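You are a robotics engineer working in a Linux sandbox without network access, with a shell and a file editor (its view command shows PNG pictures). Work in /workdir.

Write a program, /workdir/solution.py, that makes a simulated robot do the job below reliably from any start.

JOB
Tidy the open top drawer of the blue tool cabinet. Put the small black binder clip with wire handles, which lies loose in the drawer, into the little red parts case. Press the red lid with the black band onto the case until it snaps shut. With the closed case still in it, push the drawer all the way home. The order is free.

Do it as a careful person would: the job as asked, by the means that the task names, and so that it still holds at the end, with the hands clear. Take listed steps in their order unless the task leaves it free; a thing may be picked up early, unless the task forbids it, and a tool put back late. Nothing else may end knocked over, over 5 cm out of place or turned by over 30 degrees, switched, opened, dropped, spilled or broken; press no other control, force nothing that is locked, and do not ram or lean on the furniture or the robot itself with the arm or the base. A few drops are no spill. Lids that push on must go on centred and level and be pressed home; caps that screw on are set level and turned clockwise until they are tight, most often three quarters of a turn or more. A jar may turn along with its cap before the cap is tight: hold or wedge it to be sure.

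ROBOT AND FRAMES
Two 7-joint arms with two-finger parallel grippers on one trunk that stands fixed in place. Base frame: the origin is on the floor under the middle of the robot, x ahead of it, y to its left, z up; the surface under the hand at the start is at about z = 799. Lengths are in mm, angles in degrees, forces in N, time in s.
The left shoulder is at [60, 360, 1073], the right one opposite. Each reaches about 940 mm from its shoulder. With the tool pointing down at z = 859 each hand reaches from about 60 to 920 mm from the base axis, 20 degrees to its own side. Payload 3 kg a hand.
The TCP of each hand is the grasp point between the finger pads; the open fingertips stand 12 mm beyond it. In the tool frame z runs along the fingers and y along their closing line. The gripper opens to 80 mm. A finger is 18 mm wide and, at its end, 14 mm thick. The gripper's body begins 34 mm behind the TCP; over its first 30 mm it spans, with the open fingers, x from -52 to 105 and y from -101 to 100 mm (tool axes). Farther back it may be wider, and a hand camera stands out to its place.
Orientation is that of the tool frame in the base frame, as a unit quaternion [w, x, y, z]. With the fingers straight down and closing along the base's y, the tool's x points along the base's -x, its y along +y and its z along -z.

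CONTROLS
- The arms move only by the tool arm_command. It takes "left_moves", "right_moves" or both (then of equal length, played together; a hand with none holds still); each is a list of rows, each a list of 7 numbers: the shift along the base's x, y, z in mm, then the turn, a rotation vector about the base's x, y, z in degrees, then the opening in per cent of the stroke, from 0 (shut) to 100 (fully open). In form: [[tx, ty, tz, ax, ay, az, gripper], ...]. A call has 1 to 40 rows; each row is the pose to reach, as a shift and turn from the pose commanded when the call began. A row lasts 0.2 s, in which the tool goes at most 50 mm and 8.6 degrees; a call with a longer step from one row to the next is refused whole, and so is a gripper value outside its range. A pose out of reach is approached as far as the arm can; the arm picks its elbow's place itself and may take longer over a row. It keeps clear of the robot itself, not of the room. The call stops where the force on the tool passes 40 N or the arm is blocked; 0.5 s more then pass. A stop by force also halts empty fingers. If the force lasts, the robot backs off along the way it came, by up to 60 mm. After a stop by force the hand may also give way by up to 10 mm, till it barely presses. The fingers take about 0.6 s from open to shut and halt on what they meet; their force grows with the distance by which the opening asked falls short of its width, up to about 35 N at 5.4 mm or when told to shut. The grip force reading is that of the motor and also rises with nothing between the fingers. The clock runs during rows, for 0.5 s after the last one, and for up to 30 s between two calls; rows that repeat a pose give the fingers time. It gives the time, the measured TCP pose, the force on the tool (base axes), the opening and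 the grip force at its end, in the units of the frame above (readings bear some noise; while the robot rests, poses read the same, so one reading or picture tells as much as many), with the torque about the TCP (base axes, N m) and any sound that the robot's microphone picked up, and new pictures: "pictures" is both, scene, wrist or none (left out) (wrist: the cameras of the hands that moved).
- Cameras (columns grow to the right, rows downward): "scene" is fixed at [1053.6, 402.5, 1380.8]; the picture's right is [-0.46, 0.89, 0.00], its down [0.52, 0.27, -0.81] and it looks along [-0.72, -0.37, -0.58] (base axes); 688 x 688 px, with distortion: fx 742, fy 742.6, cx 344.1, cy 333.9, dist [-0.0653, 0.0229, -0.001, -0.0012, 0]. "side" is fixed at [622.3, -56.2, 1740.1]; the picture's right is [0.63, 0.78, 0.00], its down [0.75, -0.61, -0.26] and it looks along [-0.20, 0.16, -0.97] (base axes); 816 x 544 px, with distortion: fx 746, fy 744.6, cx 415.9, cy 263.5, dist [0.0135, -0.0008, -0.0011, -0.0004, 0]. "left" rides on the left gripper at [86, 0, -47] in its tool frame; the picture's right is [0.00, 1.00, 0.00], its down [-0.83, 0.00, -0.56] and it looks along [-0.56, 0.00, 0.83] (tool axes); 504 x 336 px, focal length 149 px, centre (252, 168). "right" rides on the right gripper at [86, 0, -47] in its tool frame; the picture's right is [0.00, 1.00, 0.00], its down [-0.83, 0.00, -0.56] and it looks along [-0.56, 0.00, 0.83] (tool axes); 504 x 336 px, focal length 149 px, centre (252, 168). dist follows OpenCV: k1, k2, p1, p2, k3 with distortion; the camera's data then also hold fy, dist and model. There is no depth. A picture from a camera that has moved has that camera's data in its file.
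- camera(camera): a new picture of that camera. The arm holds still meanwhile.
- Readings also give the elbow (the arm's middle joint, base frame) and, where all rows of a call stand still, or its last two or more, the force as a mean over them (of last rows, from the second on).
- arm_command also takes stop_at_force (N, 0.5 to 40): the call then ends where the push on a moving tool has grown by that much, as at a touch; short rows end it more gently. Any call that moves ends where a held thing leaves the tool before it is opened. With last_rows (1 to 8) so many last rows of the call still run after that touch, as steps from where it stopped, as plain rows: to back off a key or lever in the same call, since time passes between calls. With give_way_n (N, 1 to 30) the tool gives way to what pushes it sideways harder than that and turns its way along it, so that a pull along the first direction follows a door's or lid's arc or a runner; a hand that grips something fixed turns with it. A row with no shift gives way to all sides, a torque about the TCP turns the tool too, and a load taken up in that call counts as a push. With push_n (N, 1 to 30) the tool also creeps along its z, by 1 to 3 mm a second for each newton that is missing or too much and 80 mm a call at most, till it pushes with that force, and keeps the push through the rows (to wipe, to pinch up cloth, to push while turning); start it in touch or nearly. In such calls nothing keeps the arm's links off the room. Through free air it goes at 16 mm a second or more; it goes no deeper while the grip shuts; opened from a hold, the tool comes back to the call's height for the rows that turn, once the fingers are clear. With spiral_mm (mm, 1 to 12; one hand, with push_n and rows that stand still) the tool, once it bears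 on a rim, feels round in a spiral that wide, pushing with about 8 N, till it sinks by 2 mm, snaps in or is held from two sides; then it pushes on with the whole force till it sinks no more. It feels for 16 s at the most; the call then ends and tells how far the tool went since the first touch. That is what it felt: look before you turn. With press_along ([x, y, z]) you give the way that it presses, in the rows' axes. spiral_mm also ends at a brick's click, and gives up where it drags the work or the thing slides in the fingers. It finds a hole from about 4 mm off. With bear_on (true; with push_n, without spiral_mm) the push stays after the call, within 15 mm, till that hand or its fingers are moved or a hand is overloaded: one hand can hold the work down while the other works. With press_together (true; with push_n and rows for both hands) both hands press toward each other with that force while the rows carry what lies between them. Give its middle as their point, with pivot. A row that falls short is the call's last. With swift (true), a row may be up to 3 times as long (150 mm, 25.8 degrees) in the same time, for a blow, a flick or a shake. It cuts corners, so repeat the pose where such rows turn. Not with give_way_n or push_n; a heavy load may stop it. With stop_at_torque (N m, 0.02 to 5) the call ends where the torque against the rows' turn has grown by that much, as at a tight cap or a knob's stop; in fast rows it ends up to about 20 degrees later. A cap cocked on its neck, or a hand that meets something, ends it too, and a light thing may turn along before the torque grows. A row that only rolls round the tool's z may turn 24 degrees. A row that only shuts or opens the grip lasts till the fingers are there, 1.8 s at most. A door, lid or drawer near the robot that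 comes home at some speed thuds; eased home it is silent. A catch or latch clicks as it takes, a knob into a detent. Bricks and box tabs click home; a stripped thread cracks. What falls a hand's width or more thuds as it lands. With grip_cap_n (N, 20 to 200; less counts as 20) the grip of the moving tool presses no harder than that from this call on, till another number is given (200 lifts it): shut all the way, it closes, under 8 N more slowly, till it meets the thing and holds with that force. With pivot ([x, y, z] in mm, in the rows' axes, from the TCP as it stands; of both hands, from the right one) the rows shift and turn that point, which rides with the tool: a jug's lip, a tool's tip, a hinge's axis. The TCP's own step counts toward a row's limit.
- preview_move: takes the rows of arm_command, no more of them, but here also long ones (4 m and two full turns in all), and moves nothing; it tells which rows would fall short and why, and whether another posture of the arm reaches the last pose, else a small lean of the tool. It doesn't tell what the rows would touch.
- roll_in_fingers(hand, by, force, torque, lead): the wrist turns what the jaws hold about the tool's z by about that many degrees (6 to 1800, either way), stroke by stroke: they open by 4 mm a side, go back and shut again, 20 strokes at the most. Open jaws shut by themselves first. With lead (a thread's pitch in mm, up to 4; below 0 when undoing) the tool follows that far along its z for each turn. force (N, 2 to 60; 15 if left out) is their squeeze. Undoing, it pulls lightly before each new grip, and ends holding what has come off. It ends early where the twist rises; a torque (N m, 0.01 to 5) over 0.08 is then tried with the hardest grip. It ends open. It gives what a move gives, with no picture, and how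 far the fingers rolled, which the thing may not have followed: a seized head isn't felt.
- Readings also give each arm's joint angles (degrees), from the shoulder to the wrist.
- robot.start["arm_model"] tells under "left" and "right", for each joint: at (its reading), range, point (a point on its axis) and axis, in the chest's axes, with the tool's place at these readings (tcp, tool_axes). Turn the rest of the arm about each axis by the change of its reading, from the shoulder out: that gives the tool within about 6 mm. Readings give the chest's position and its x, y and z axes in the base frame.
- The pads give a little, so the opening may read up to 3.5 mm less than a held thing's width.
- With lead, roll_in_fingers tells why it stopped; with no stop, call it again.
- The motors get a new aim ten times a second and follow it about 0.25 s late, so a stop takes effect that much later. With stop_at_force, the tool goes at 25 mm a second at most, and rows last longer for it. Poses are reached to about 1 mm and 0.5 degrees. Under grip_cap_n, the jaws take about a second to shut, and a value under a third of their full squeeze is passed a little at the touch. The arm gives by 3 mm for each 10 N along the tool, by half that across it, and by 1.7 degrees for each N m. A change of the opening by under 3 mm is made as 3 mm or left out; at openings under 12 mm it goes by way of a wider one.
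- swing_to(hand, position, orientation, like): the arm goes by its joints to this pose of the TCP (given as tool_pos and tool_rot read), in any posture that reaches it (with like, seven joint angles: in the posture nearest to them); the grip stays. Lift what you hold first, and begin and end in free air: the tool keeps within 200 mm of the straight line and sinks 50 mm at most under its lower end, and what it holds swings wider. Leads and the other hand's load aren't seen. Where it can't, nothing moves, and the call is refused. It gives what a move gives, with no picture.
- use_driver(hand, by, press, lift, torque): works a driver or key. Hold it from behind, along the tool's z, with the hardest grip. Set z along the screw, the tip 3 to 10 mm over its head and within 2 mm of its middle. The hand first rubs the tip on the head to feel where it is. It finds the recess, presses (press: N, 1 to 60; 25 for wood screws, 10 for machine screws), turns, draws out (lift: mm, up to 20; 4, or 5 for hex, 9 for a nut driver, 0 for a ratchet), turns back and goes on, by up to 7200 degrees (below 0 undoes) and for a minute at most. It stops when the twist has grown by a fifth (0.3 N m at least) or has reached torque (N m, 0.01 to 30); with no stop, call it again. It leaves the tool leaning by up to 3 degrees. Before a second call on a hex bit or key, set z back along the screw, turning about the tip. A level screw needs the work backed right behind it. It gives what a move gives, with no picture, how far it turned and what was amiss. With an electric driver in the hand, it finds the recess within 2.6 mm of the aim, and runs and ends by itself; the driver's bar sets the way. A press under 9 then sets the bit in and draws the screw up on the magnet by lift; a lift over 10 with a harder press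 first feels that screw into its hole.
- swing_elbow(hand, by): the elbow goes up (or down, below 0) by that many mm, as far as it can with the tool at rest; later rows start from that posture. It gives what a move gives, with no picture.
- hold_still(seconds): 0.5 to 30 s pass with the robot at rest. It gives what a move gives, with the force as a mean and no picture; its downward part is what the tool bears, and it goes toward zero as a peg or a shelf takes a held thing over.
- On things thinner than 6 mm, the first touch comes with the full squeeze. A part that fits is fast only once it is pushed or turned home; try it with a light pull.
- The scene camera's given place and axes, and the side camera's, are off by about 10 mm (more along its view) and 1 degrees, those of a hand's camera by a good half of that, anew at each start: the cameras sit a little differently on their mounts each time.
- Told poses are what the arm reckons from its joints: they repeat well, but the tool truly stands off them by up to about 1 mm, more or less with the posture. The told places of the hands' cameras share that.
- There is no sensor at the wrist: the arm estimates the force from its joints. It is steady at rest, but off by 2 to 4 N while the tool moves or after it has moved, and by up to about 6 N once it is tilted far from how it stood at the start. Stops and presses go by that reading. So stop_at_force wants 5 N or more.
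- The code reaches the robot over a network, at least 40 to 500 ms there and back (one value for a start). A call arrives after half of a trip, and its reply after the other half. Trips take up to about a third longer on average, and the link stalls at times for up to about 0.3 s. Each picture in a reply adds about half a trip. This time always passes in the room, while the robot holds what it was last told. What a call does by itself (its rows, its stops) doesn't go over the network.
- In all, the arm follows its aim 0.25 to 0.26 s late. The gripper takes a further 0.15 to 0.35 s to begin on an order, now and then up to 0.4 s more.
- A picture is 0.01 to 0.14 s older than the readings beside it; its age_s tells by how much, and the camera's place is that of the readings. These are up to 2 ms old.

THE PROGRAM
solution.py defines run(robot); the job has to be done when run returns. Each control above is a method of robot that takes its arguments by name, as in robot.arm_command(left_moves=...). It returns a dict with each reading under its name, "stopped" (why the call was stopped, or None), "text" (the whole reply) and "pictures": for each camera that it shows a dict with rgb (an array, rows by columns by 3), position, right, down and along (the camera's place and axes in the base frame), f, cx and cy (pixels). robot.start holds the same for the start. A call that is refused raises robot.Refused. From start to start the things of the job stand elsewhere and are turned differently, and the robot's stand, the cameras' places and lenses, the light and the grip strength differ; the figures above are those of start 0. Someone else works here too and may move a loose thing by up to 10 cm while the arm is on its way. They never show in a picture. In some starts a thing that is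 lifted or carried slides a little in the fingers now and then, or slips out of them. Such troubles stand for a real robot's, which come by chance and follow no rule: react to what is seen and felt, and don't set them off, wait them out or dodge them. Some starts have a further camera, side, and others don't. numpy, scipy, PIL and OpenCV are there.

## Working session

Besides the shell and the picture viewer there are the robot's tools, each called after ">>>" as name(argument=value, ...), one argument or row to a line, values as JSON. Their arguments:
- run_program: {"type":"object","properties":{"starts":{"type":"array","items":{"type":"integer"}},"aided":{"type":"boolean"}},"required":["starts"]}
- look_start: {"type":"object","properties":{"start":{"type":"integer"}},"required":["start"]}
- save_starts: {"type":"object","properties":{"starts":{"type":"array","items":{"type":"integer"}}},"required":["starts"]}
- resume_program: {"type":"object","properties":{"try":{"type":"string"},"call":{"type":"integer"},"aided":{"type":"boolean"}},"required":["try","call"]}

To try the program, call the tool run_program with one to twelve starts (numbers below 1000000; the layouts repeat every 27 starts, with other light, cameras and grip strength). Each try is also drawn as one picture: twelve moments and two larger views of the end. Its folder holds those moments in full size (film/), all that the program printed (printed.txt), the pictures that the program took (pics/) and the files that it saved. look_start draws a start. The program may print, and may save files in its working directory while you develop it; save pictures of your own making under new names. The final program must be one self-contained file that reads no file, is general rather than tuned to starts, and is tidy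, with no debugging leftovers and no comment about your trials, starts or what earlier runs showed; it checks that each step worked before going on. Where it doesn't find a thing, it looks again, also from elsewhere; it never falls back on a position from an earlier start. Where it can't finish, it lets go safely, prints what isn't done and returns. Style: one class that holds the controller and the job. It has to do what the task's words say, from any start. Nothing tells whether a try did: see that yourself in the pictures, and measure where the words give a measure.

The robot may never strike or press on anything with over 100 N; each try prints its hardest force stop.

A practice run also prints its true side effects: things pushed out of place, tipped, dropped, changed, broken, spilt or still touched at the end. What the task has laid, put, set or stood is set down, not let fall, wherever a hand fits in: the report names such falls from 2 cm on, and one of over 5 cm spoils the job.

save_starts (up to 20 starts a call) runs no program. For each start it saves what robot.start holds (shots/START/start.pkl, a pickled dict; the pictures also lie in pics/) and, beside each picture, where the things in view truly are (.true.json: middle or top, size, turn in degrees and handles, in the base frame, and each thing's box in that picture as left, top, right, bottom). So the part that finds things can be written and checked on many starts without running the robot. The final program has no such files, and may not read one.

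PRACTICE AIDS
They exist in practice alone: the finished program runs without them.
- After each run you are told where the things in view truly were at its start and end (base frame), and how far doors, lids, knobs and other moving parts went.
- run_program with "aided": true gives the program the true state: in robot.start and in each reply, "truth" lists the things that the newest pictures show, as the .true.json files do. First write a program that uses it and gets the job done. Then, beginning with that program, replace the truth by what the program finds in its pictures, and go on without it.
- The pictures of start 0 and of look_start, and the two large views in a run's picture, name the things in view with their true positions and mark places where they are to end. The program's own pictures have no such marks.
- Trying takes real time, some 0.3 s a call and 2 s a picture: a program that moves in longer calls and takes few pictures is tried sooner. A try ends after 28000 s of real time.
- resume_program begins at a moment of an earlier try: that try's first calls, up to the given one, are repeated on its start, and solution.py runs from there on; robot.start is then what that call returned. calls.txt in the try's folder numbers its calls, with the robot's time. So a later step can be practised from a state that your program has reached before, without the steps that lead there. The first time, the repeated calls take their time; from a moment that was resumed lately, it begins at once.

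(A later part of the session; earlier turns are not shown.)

View /workdir/viz/a.png

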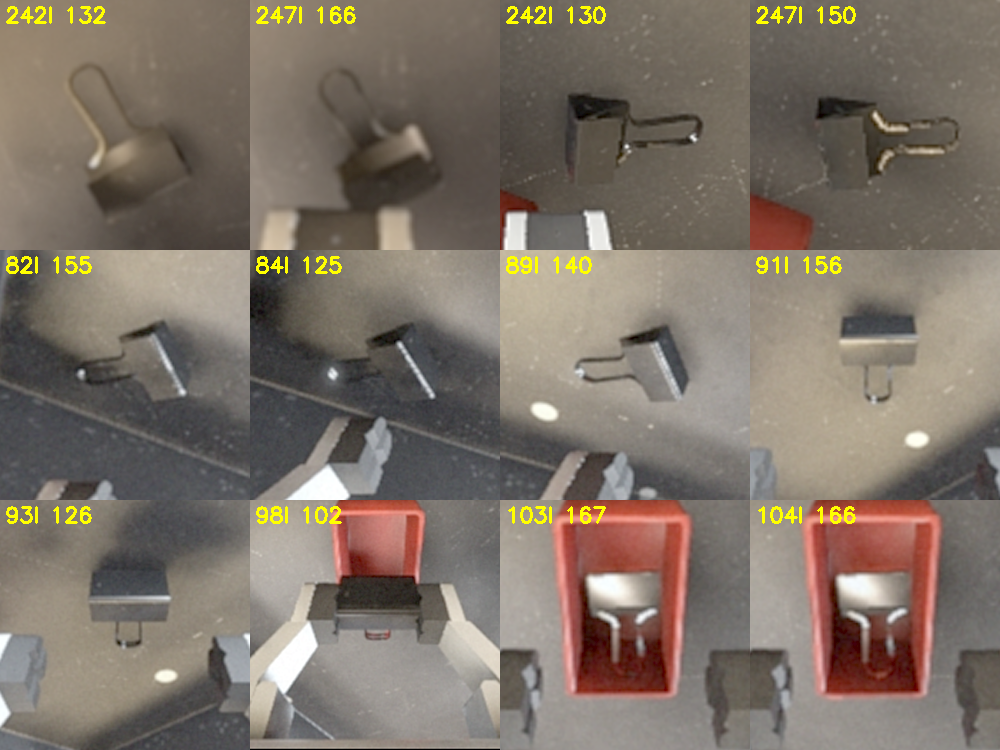

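```bash
cd /workdir && ls dev runs shots && wc -l dev/*.py && cat build.py && cat dev/part_0_head.py
```

```text
dev:
__pycache__
aided.py
base.py
cam.py
core.py
part_0_head.py
part_1_robot.py
part_2_see.py
part_3_job.py

runs:
002_start3
003_start6
004_start6
005_start6
006_start4
007_start13
008_start0
008_start7
009_start0
010_start0
010_start3
010_start7
011_start1
011_start10
011_start15
011_start19
011_start2
011_start5
011_start7
011_start8
012_start2
013_start17
013_start2
013_start5
013_start7
013_start8
013_start9
014_start31
014_start33
014_start38
014_start39
014_start40
014_start41
014_start43
014_start45
014_start5
014_start7

shots:
0
1
10
11
12
13
14
15
16
17
18
19
2
3
4
5
6
7
8
9
    89 dev/aided.py
    28 dev/base.py
    32 dev/cam.py
   968 dev/core.py
   157 dev/part_0_head.py
   277 dev/part_1_robot.py
    19 dev/part_2_see.py
   515 dev/part_3_job.py
  2085 total
import glob
open('/workdir/dev/core.py','w').write(''.join(open(f).read() for f in sorted(glob.glob('/workdir/dev/part_*.py'))))
"""Put the binder clip into the parts case, snap the lid on and shut the drawer.

Lengths are in mm, angles in degrees. A hand pose is (x, y, z, yaw, pitch, roll) in the base
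frame, with the fingers straight down at zero pitch and roll; a thing's place is (x, y, z, yaw)
of the middle of its foot. The drawer frame has its origin under the middle of the drawer's
inner front wall, u running toward the cabinet and v to the left.
"""
from contextlib import contextmanager
from itertools import islice, product
from types import SimpleNamespace

import cv2
import numpy as np
from scipy import ndimage
from scipy.cluster.hierarchy import fclusterdata
from scipy.optimize import least_squares
from scipy.spatial.transform import Rotation


class DrawerTidier:
    HANDS = ("left", "right")
    SIDE = {"left": 1, "right": -1}
    CAMERAS = ("left", "right", "scene", "side")

    # The furniture, as boxes (low corner, high corner). The cabinet's u counts from its face.
    FLOOR = 799.0
    HALF_WIDTH = 300.5
    DEPTH = 397.0
    DRAWER = {
        "floor": ((0, -303, 780), (400, 303, FLOOR)),
        "front wall": ((-4, -303, 780), (0, 303, 901)),
        "back wall": ((DEPTH, -303, 780), (400, 303, 901)),
        "left wall": ((0, HALF_WIDTH, 780), (400, 303, 901)),
        "right wall": ((0, -303, 780), (400, -HALF_WIDTH, 901)),
        "panel": ((-19, -316, 783), (-4, 316, 931)),
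        "handle": ((-53, -291, 905), (-19, 291, 928.5)),
    }
    CABINET = {
        "rail": ((0, -336, 935), (450, 336, 976)),
        "left side": ((0, 316, 0), (450, 336, 935)),
        "right side": ((0, -336, 0), (450, -316, 935)),
        "lower drawers": ((-34, -316, 0), (450, 316, 780)),
        "oven base": ((0, -250, 976), (500, 250, 1080)),
        "oven door": ((-10, -255, 1080), (500, 255, 1600)),
        "oven dial": ((-26, -184, 1008), (0, -136, 1056)),
        "oven handle": ((-74, -219, 1190), (-10, -191, 1440)),
    }

    # The loose things. The clip's wire handles point along its +y.
    SIZE = {"case": (90.0, 50.0, 40.0), "lid": (92.0, 52.0, 13.5), "clip": (32.0, 53.0, 17.0)}
    JOLT = 8.0  # how far loose things slide on as the drawer shuts itself
    CLIP_BODY_Y = -18.0
    # Half of the clip: (y, z) of its flank from the spine to the lip, and (x, y, z) of a wire handle.
    CLIP_FLANK = ((-25.5, 8.3), (-15.0, 5.8), (-3.5, 1.8))
    CLIP_WIRE = ((5.5, -2.0, 2.2), (7.2, 23.0, 1.4), (5.0, 25.7, 1.3))
    # The ways in which the clip can rest, as turns about its x and y.
    STANCES = {"lying": (-7.5, 0), "standing": (90, 0), "side": (0, 90)}

    # The robot.
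    TIP = 12.0
    FINGER_HALF_WIDTH = 9.0
    FINGER_THICKNESS = 14.0
    STROKE = 80.0
    MARGIN = 4.0
    TRAVEL_MARGIN = 8.0
    ARM_MARGIN = 8.0

    def __init__(self, robot):
        self.robot = robot
        self.reading = robot.start
        self.sounds = []
        chest = np.array(robot.start["chest position"])
        self.arms = {}
        for hand in self.HANDS:
            model = {key: np.array(value, float) for key, value in robot.start["arm_model"][hand].items()}
            model["point"] += chest
            model["tcp"] += chest
            self.arms[hand] = SimpleNamespace(**model, pose=np.zeros(6), parked=False, load=None,
                                              opening=self.gap(hand))
            self.arms[hand].pose = self.measured(hand)
        self.mounts = {name: np.zeros(6) for name in self.CAMERAS}
        self.drawer = np.zeros(4)
        self.face = 0.0
        self.marks = np.zeros((0, 3))
        self.things = {}
        self.size = dict(self.SIZE)
        self.stance = "lying"
        self.held = None
        self.case_home = None
        self.draws = 0
        self.chance = np.random.default_rng(0)
        self.done = {"clip": False, "lid": False, "case": False, "drawer": False}

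    # ------------------------------------------------------------------ geometry

    @staticmethod
    def wrap(angle, period=360.0):
        return (angle + period / 2) % period - period / 2

    @staticmethod
    def turned(points, yaw):
        """Points turned about the vertical."""
        cos, sin = np.cos(np.radians(yaw)), np.sin(np.radians(yaw))
        x, y, z = np.moveaxis(np.asarray(points, float), -1, 0)
        return np.stack(np.broadcast_arrays(cos * x - sin * y, sin * x + cos * y, z), -1)

    def from_frame(self, place, points):
        place = np.asarray(place, float)
        return self.turned(points, place[..., 3]) + place[..., :3]

    def into_frame(self, place, points):
        return self.turned(np.asarray(points, float) - place[:3], -place[3])

    @staticmethod
    def tool_axes(poses):
        angles = np.asarray(poses, float)[..., [3, 5, 4]]
        return Rotation.from_euler("ZXY", angles, degrees=True).as_matrix() * [-1, 1, -1]

    @staticmethod
    def raised(pose, height):
        return pose + [0, 0, height, 0, 0, 0]

    def outline(self, name):
        length, width, height = self.size[name]
        return (-length / 2, -width / 2, 0), (length / 2, width / 2, height)

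    def clip_lines(self, stance):
        """The clip's lines as (kind, points, direction), about the middle of its foot."""
        ends = []
        for side in (1, -1):
            flank = np.array([(0, y, side * z) for y, z in self.CLIP_FLANK])
            ends += [("edge", point - (16, 0, 0), point + (16, 0, 0)) for point in flank]
            ends += [("edge", flank[0] + (x, 0, 0), flank[-1] + (x, 0, 0)) for x in (-16, 16)]
            root, bend, tip = np.array(self.CLIP_WIRE) * (side, 1, 1)
            ends += [("wire", root, bend)] + [("wire", tip, tip * (-1, 1, 1))] * (side > 0)
        turn = Rotation.from_euler("xy", self.STANCES[stance], degrees=True)
        corners = turn.apply(np.vstack([line[1:] for line in ends]))
        corners -= np.r_[(corners.min(0) + corners.max(0))[:2] / 2, corners[:, 2].min()]
        return [(kind, np.linspace(start, end, int(np.linalg.norm(end - start) / 5) + 2), end - start)
                for (kind, *_), start, end in zip(ends, corners[::2], corners[1::2])]

    def furniture(self):
        """The drawer's and the cabinet's boxes as name: (frame, low corner, high corner)."""
        cabinet = np.r_[self.from_frame(self.drawer, (self.face, 0, 0)), self.drawer[3]]
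        boxes = {name: (self.drawer, *box) for name, box in self.DRAWER.items()}
        return boxes | {name: (cabinet, *box) for name, box in self.CABINET.items()}

    def obstacles(self):
        return self.furniture() | {name: (place, *self.outline(name)) for name, place in self.things.items()}

    def distance(self, points, box):
        """Signed distance of points from a box."""
        frame, low, high = box
        local = self.into_frame(frame, points)
        beyond = np.maximum(low - local, local - high)
        return np.linalg.norm(np.maximum(beyond, 0), axis=-1) + np.minimum(beyond.max(-1), 0)
```

```bash
cd /workdir && cat dev/part_1_robot.py dev/part_2_see.py
```

```text
    # ------------------------------------------------------------------ the robot's shape

    def finger_balls(self, opening, side):
        """Balls (x, y, z, radius) in the tool frame that outline one finger."""
        levels = ((10, 14), (2, 14), (-6, 16), (-14, 21), (-22, 25), (-32, 28))
        return np.array([(x, side * (opening / 2 + y), z, 2)
                         for z, thickness in levels for x in (-7, 7) for y in (2, thickness - 2)])

    @staticmethod
    def hand_parts():
        """Balls in the tool frame that outline the palm, its block, the camera and the flange."""
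        across, upward = np.linspace(-97, 96, 14), np.linspace(-41, -120, 7)
        palm = [(x * (1 + (-41 - z) / 120), y, z, 6) for x in (-14, 14) for y in across for z in upward
                if y in across[[0, -1]] or z in upward[[0, 3, -1]]]
        block = [(-48, y, z, 5) for y in (-14, 0, 14) for z in (-48, -63, -78)]
        camera = [(x, y, z, 5) for y in (-9, 9) for x, z in ((92, -48), (105, -57), (97, -71), (83, -62))]
        stalk = [(x, 0, z, 8) for x, z in ((72, -70), (58, -78), (44, -86))]
        flange = [(0, 0, z, r) for z, r in ((-100, 36), (-130, 46), (-165, 47), (-200, 48), (-225, 47))]
        flange += [(34 * np.cos(angle), 34 * np.sin(angle), -254, 15) for angle in np.arange(10) * np.pi / 5]
        return [np.array(part, float) for part in (palm, block, camera + stalk, flange)]

    def chain(self, hand, joints):
        """Joint points, joint axes, TCP and tool axes at these joint angles."""
        arm = self.arms[hand]
        steps = Rotation.from_rotvec(arm.axis * (joints - arm.at)[:, None], degrees=True).as_matrix()
        turn, shift = np.eye(3), np.zeros(3)
        points, axes = np.empty((7, 3)), np.empty((7, 3))
        for i, step in enumerate(steps):
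            points[i], axes[i] = turn @ arm.point[i] + shift, turn @ arm.axis[i]
            turn = turn @ step
            shift = points[i] - turn @ arm.point[i]
        return points, axes, turn @ arm.tcp + shift, turn @ arm.tool_axes.T

    def arm_balls(self, hand, joints):
        """Balls in the base frame that outline the arm from the shoulder to the wrist."""
        points, axes, tcp, tool = self.chain(hand, joints)
        shoulder, upper, elbow, wrist = points[1:5]
        back, aside = axes[4] * np.sign(axes[4] @ (elbow - wrist)), -self.SIDE[hand] * axes[5]
        head = tcp - 207 * tool[:, 2]
        balls = [(shoulder + share * (upper - shoulder), 68) for share in (0.25, 0.5, 0.75)]
        balls += [(elbow + out * axes[3], 62) for out in (-55, 0, 55)]
        balls += [(wrist + far * back + out * aside, radius) for far, out, radius in (
            (300, 0, 62), (250, 0, 62), (200, 20, 60), (150, 65, 38), (105, 85, 38), (60, 90, 42),
            (0, 85, 52), (0, 40, 52), (0, -5, 52))]
        balls += [((wrist + head) / 2 + 15 * aside, 52), (head + 25 * aside, 46)]
        return np.array([(*centre, radius) for centre, radius in balls])

    def follow(self, hand, joints, poses):
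        """The joint angles that the arm passes along the poses; None if it cannot follow them."""
        low, high = self.arms[hand].range.T + [[8], [-8]]
        low[3] = 40
        low, high = np.minimum(low, joints - 1), np.maximum(high, joints + 1)
        track = []
        for pose, goal in zip(poses, self.tool_axes(poses)):
            points, axes, tcp, tool = self.chain(hand, joints)
            error = np.r_[(pose[:3] - tcp) / 1000, np.cross(tool.T, goal.T).sum(0) / 2]
            jacobian = np.r_[np.cross(axes, (tcp - points) / 1000).T, axes.T]
            step = np.degrees(jacobian.T @ np.linalg.solve(jacobian @ jacobian.T + 1e-5 * np.eye(6), error))
            joints = joints + step
            if abs(step).max() > 16 or (joints < low).any() or (joints > high).any():
                return None
            track.append(joints)
        return track

    def room_around(self, balls, boxes):
        """For each set of balls, the least distance from the boxes."""
        room = np.full(balls.shape[:-2], 999.0)
        corners = np.array(list(product(*zip(balls.min((0, 1))[:3], balls.max((0, 1))[:3]))))
        for box in boxes:
            local = self.into_frame(box[0], corners)
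            if (local.min(0) - box[2]).max() < 100 and (box[1] - local.max(0)).max() < 100:
                room = np.minimum(room, (self.distance(balls[..., :3], box) - balls[..., 3]).min(-1))
        return room

    def hand_room(self, poses, opening, touch=(), load=None, boxes=None):
        """Free room round the hand at each pose; fingers and load may meet the boxes named in touch."""
        poses = np.atleast_2d(poses)
        boxes = boxes or self.obstacles()
        axes = self.tool_axes(poses)

        def placed(balls):
            centres = balls[:, :3] @ axes.transpose(0, 2, 1) + poses[:, None, :3]
            return np.dstack([centres, np.broadcast_to(balls[:, 3], centres.shape[:2])])

        tips = [self.finger_balls(opening, side) for side in (-1, 1)] + ([] if load is None else [load])
        others = [box for name, box in boxes.items() if name not in touch]
        return np.minimum(self.room_around(placed(np.vstack(self.hand_parts())), boxes.values()),
                          self.room_around(placed(np.vstack(tips)), others))

    def arm_room(self, hand, track, boxes=None):
        balls = np.array([self.arm_balls(hand, joints) for joints in track])
        return self.room_around(balls, (boxes or self.obstacles()).values())

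    # ------------------------------------------------------------------ planning

    @staticmethod
    def between(stops, step=15.0, turn=5.0):
        """Poses from the first stop on through the others, at most a step and a turn apart."""
        poses = []
        for start, end in zip(stops, stops[1:]):
            change = end - start
            count = np.ceil(max(np.linalg.norm(change[:3]) / step, np.linalg.norm(change[3:]) / turn, 1))
            poses += [start + change * i / count for i in range(1, int(count) + 1)]
        return np.array(poses)

    def detours(self, pose):
        """Ways out from a pose into the free air over the drawer, the shortest first."""
        u, v, z = self.into_frame(self.drawer, pose[:3])

        def inward(to_u, height, upright):
            spot = self.from_frame(self.drawer, (to_u, np.clip(v, -170, 170), max(z, height)))
            return np.r_[spot, pose[3], pose[4:] * (1 - upright)]

        middle = self.face / 2
        back = pose - np.r_[70 * self.tool_axes(pose)[:, 2], 0, 0, 0]
        return [[], [inward(middle, 885, 1)], [self.raised(pose, max(985 - z, 30))], [back],
                [back, inward(middle, 940, 1)], [inward(middle - 40, 1010, 1)], [inward(20, 1060, 0.5)],
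                [np.r_[self.from_frame(self.drawer, (u - 90, v, max(z, 1010))), pose[3:]]]]

    def route(self, hand, goal, opening, load=None, onward=()):
        """Stops that bring the hand to the goal clear of everything, such that it can go onward."""
        start, joints = self.arms[hand].pose, self.joints(hand)
        boxes = self.obstacles()
        direct = self.follow(hand, joints, self.between([start, goal, *onward]))
        if direct is not None and self.arm_room(hand, direct[-1:])[0] < 0:
            return None
        need = min(self.TRAVEL_MARGIN, self.hand_room([start, goal], opening, load=load).min() - 1)
        arm_need = min(self.ARM_MARGIN, self.arm_room(hand, [joints])[0] - 1)

        def clear(*stops):
            if len(stops) < 2:
                return True
            return self.hand_room(self.between(stops), opening, load=load, boxes=boxes).min() >= need

        if direct is not None and clear(start, goal) and self.arm_room(hand, direct).min() >= arm_need:
            return [goal]
        outs = [way for way in self.detours(start) if clear(start, *way)]
        ins = [way[::-1] for way in self.detours(goal) if clear(goal, *way)]
        routes = [[start, *out, *back, goal] for out, back in product(outs, ins)][1:]
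        routes.sort(key=lambda stops: np.linalg.norm(np.diff(stops, axis=0)[:, :3], axis=1).sum())
        for stops in islice((stops for stops in routes if clear(*stops)), 2 if direct is None else 6):
            track = self.follow(hand, joints, self.between([*stops, *onward]))
            if track is not None and self.arm_room(hand, track, boxes).min() >= arm_need:
                return stops[1:]
        return None

    def aimed(self, hand, pose):
        """The pose with the yaw that the wrist can reach, and a measure of how awkward it is."""
        head, shoulder = pose[:3] - 207 * self.tool_axes(pose)[:, 2], self.arms[hand].point[1]
        reach = head - shoulder
        bearing = np.degrees(np.arctan2(reach[1], reach[0]))
        twist = self.wrap(pose[3] - bearing + 45)
        stretch = np.linalg.norm(reach)
        awkward = max(abs(twist) - 120, 0) * 0.6 + max(stretch - 680, 300 - stretch, 0) * 0.25
        if abs(twist) > 168 or stretch > 800 or np.linalg.norm(head - shoulder * (1, -1, 1)) < 280:
            awkward = np.inf
        return np.r_[pose[:3], bearing - 45 + twist, pose[4:]], awkward

    def plans(self, options, touch=(), hands=HANDS, load=None, rise=0.0, tries=30):
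        """Feasible plans for the options, the best first.

        An option has a pose, an opening and a cost, and may have poses to go onward through. Its
        plan adds the hand, the hover pose that lies rise away from it and the route to there.
        """
        ranked = []
        for opening in {option.opening for option in options}:
            group = [option for option in options if option.opening == opening]
            rooms = self.hand_room([option.pose for option in group], opening, touch, load)
            for option, room in zip(group, rooms):
                for hand in hands if room >= self.MARGIN else ():
                    pose, awkward = self.aimed(hand, option.pose)
                    arm = self.arms[hand]
                    cost = (option.cost + awkward + 2.0 * max(16 - room, 0) + 10 * arm.parked
                            + 0.02 * abs(pose[3] - arm.pose[3]))
                    if np.isfinite(cost):
                        ranked.append((cost, hand, pose, option))
        unmoved = {name: box for name, box in self.obstacles().items() if name not in touch or name == "floor"}
        for cost, hand, pose, option in sorted(ranked, key=lambda entry: entry[0])[:tries]:
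            onward = [pose + change for change in getattr(option, "onward", ())]
            if onward and self.hand_room(self.between([pose, *onward], step=8), option.opening, touch, load,
                                         unmoved).min() < self.MARGIN - 0.5:
                continue
            for way in (np.array([0, 0, 1.0]), -self.tool_axes(pose)[:, 2]):
                hover = pose + np.r_[way * rise / way[2], 0, 0, 0]
                path = self.between([hover, pose], step=8)
                if self.hand_room(path, option.opening, touch, load).min() >= self.MARGIN - 0.5:
                    stops = self.route(hand, hover, option.opening, load, [pose, *onward])
                    if stops is not None:
                        yield SimpleNamespace(**vars(option) | dict(hand=hand, pose=pose, hover=hover, stops=stops))
                    break

    def best(self, options, **how):
        return next(self.plans(options, **how), None)

    # ------------------------------------------------------------------ moving

    def joints(self, hand):
        return np.array(self.reading[hand + "_joint angles"], float)

    def gap(self, hand):
        return self.reading[hand + "_grip_width"]

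    def measured(self, hand):
        w, x, y, z = self.reading[hand + "_tool_rot"]
        turn = Rotation.from_matrix(Rotation.from_quat([x, y, z, w]).as_matrix() * [-1, 1, -1])
        yaw, roll, pitch = turn.as_euler("ZXY", degrees=True)
        known = self.arms[hand].pose[3]
        return np.r_[self.reading[hand + "_tool_pos"], known + self.wrap(yaw - known), pitch, roll]

    def note(self, reading):
        self.reading = reading
        self.sounds += [line for line in reading["text"].splitlines() if line.startswith("heard")]

    def heard(self, sound):
        return any(sound in line for line in self.sounds)

    def slide(self, hand, goal, step=40.0, rest=0, **limits):
        """Move straight to the goal. Tells whether the move ran to its end."""
        arm = self.arms[hand]
        poses = self.between([arm.pose, goal], step, turn=7.0)
        poses = np.vstack([poses] + [goal] * rest)
        for first in range(0, len(poses), 24):
            part = poses[first:first + 24]
            turns = Rotation.from_matrix(self.tool_axes(part) @ self.tool_axes(arm.pose).T)
            grip = np.full(len(part), np.clip(100 * arm.opening / self.STROKE, 0, 100))
            rows = np.c_[part[:, :3] - arm.pose[:3], turns.as_rotvec(degrees=True), grip]
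            self.note(self.robot.arm_command(**{hand + "_moves": rows.tolist()}, **limits))
            arm.pose, arm.parked = part[-1], False
            if self.reading["stopped"]:
                arm.pose = self.measured(hand)
                return False
        return True

    def move(self, hand, goal, step=40.0, **limits):
        """Move straight through free air; anything in the way is a setback."""
        if not self.slide(hand, goal, step, **limits):
            raise RuntimeError(f"the {hand} hand was stopped: {self.reading['stopped']}")
        error = self.measured(hand) - goal
        if np.linalg.norm(error[:3]) > 6 or abs(error[3:]).max() > 3:
            self.arms[hand].pose = self.measured(hand)
            raise RuntimeError(f"the {hand} hand fell short of its goal")

    def travel(self, hand, stops):
        """Pass through planned stops, slowly where there is little room."""
        arm = self.arms[hand]
        for goal in stops:
            if abs(goal - arm.pose).max() > 0.3:
                room = self.hand_room(self.between([arm.pose, goal]), arm.opening, load=arm.load).min()
                self.move(hand, goal, np.clip(room, 15, 20 if arm.load is not None else 40))

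    def set_grip(self, hand, opening, **limits):
        arm = self.arms[hand]
        if arm.opening != opening:
            arm.opening = opening
            self.slide(hand, arm.pose, rest=2, **limits)

    def park(self, hand):
        """Take the hand out of the way, to its own side of the robot."""
        side = self.SIDE[hand]
        if self.arms[hand].parked:
            return
        for (x, y, z), turn in product(((270, 540, 1130), (200, 620, 1130), (330, 450, 1130)), (0, -60, 60)):
            goal = np.array([x, side * y, z, side * 30 - 20 + turn, 0, 0], float)
            stops = self.route(hand, goal, self.arms[hand].opening)
            if stops is not None:
                self.travel(hand, stops)
                self.arms[hand].parked = True
                return
        raise RuntimeError(f"no clear way to park the {hand} hand")

    def approach(self, plan):
        """Bring the plan's hand to its hover pose, with the other hand out of the way."""
        self.park("right" if plan.hand == "left" else "left")
        if self.arms[plan.hand].load is None:
            self.arms[plan.hand].opening = plan.opening
        self.travel(plan.hand, plan.stops)

    # ------------------------------------------------------------------ looking

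    def visit(self, hand, v, z, yaw, pitch):
        """Bring a hand's camera as near to a wished view over the drawer as it can come."""
        options = [SimpleNamespace(pose=np.r_[self.from_frame(self.drawer, (self.face / 2 + du, v + dv, z)),
                                              self.drawer[3] + yaw + turn, pitch + nod, 0],
                                   opening=self.STROKE, cost=(abs(du) + abs(dv)) / 4 + abs(turn) / 2 + abs(nod) / 2)
                   for du, dv, turn, nod in product((0, -40), (0, -60, 60, -120, 120), (0, -30, 30, -60, 60), (0, -15))]
        plan = self.best(options, hands=(hand,), tries=12)
        if plan is not None:
            self.approach(plan)
        return plan is not None

    def tour(self, hand):
        side = self.SIDE[hand]
        wishes = ((130, 1010, 0, 20), (200, 930, side * 80, 15), (40, 930, side * 60, 10),
                  (110, 930, -side * 80, 15), (0, 990, -side * 50, 0))
        return [self.look(hand) for v, *rest in wishes if self.visit(hand, side * v, *rest)]
```

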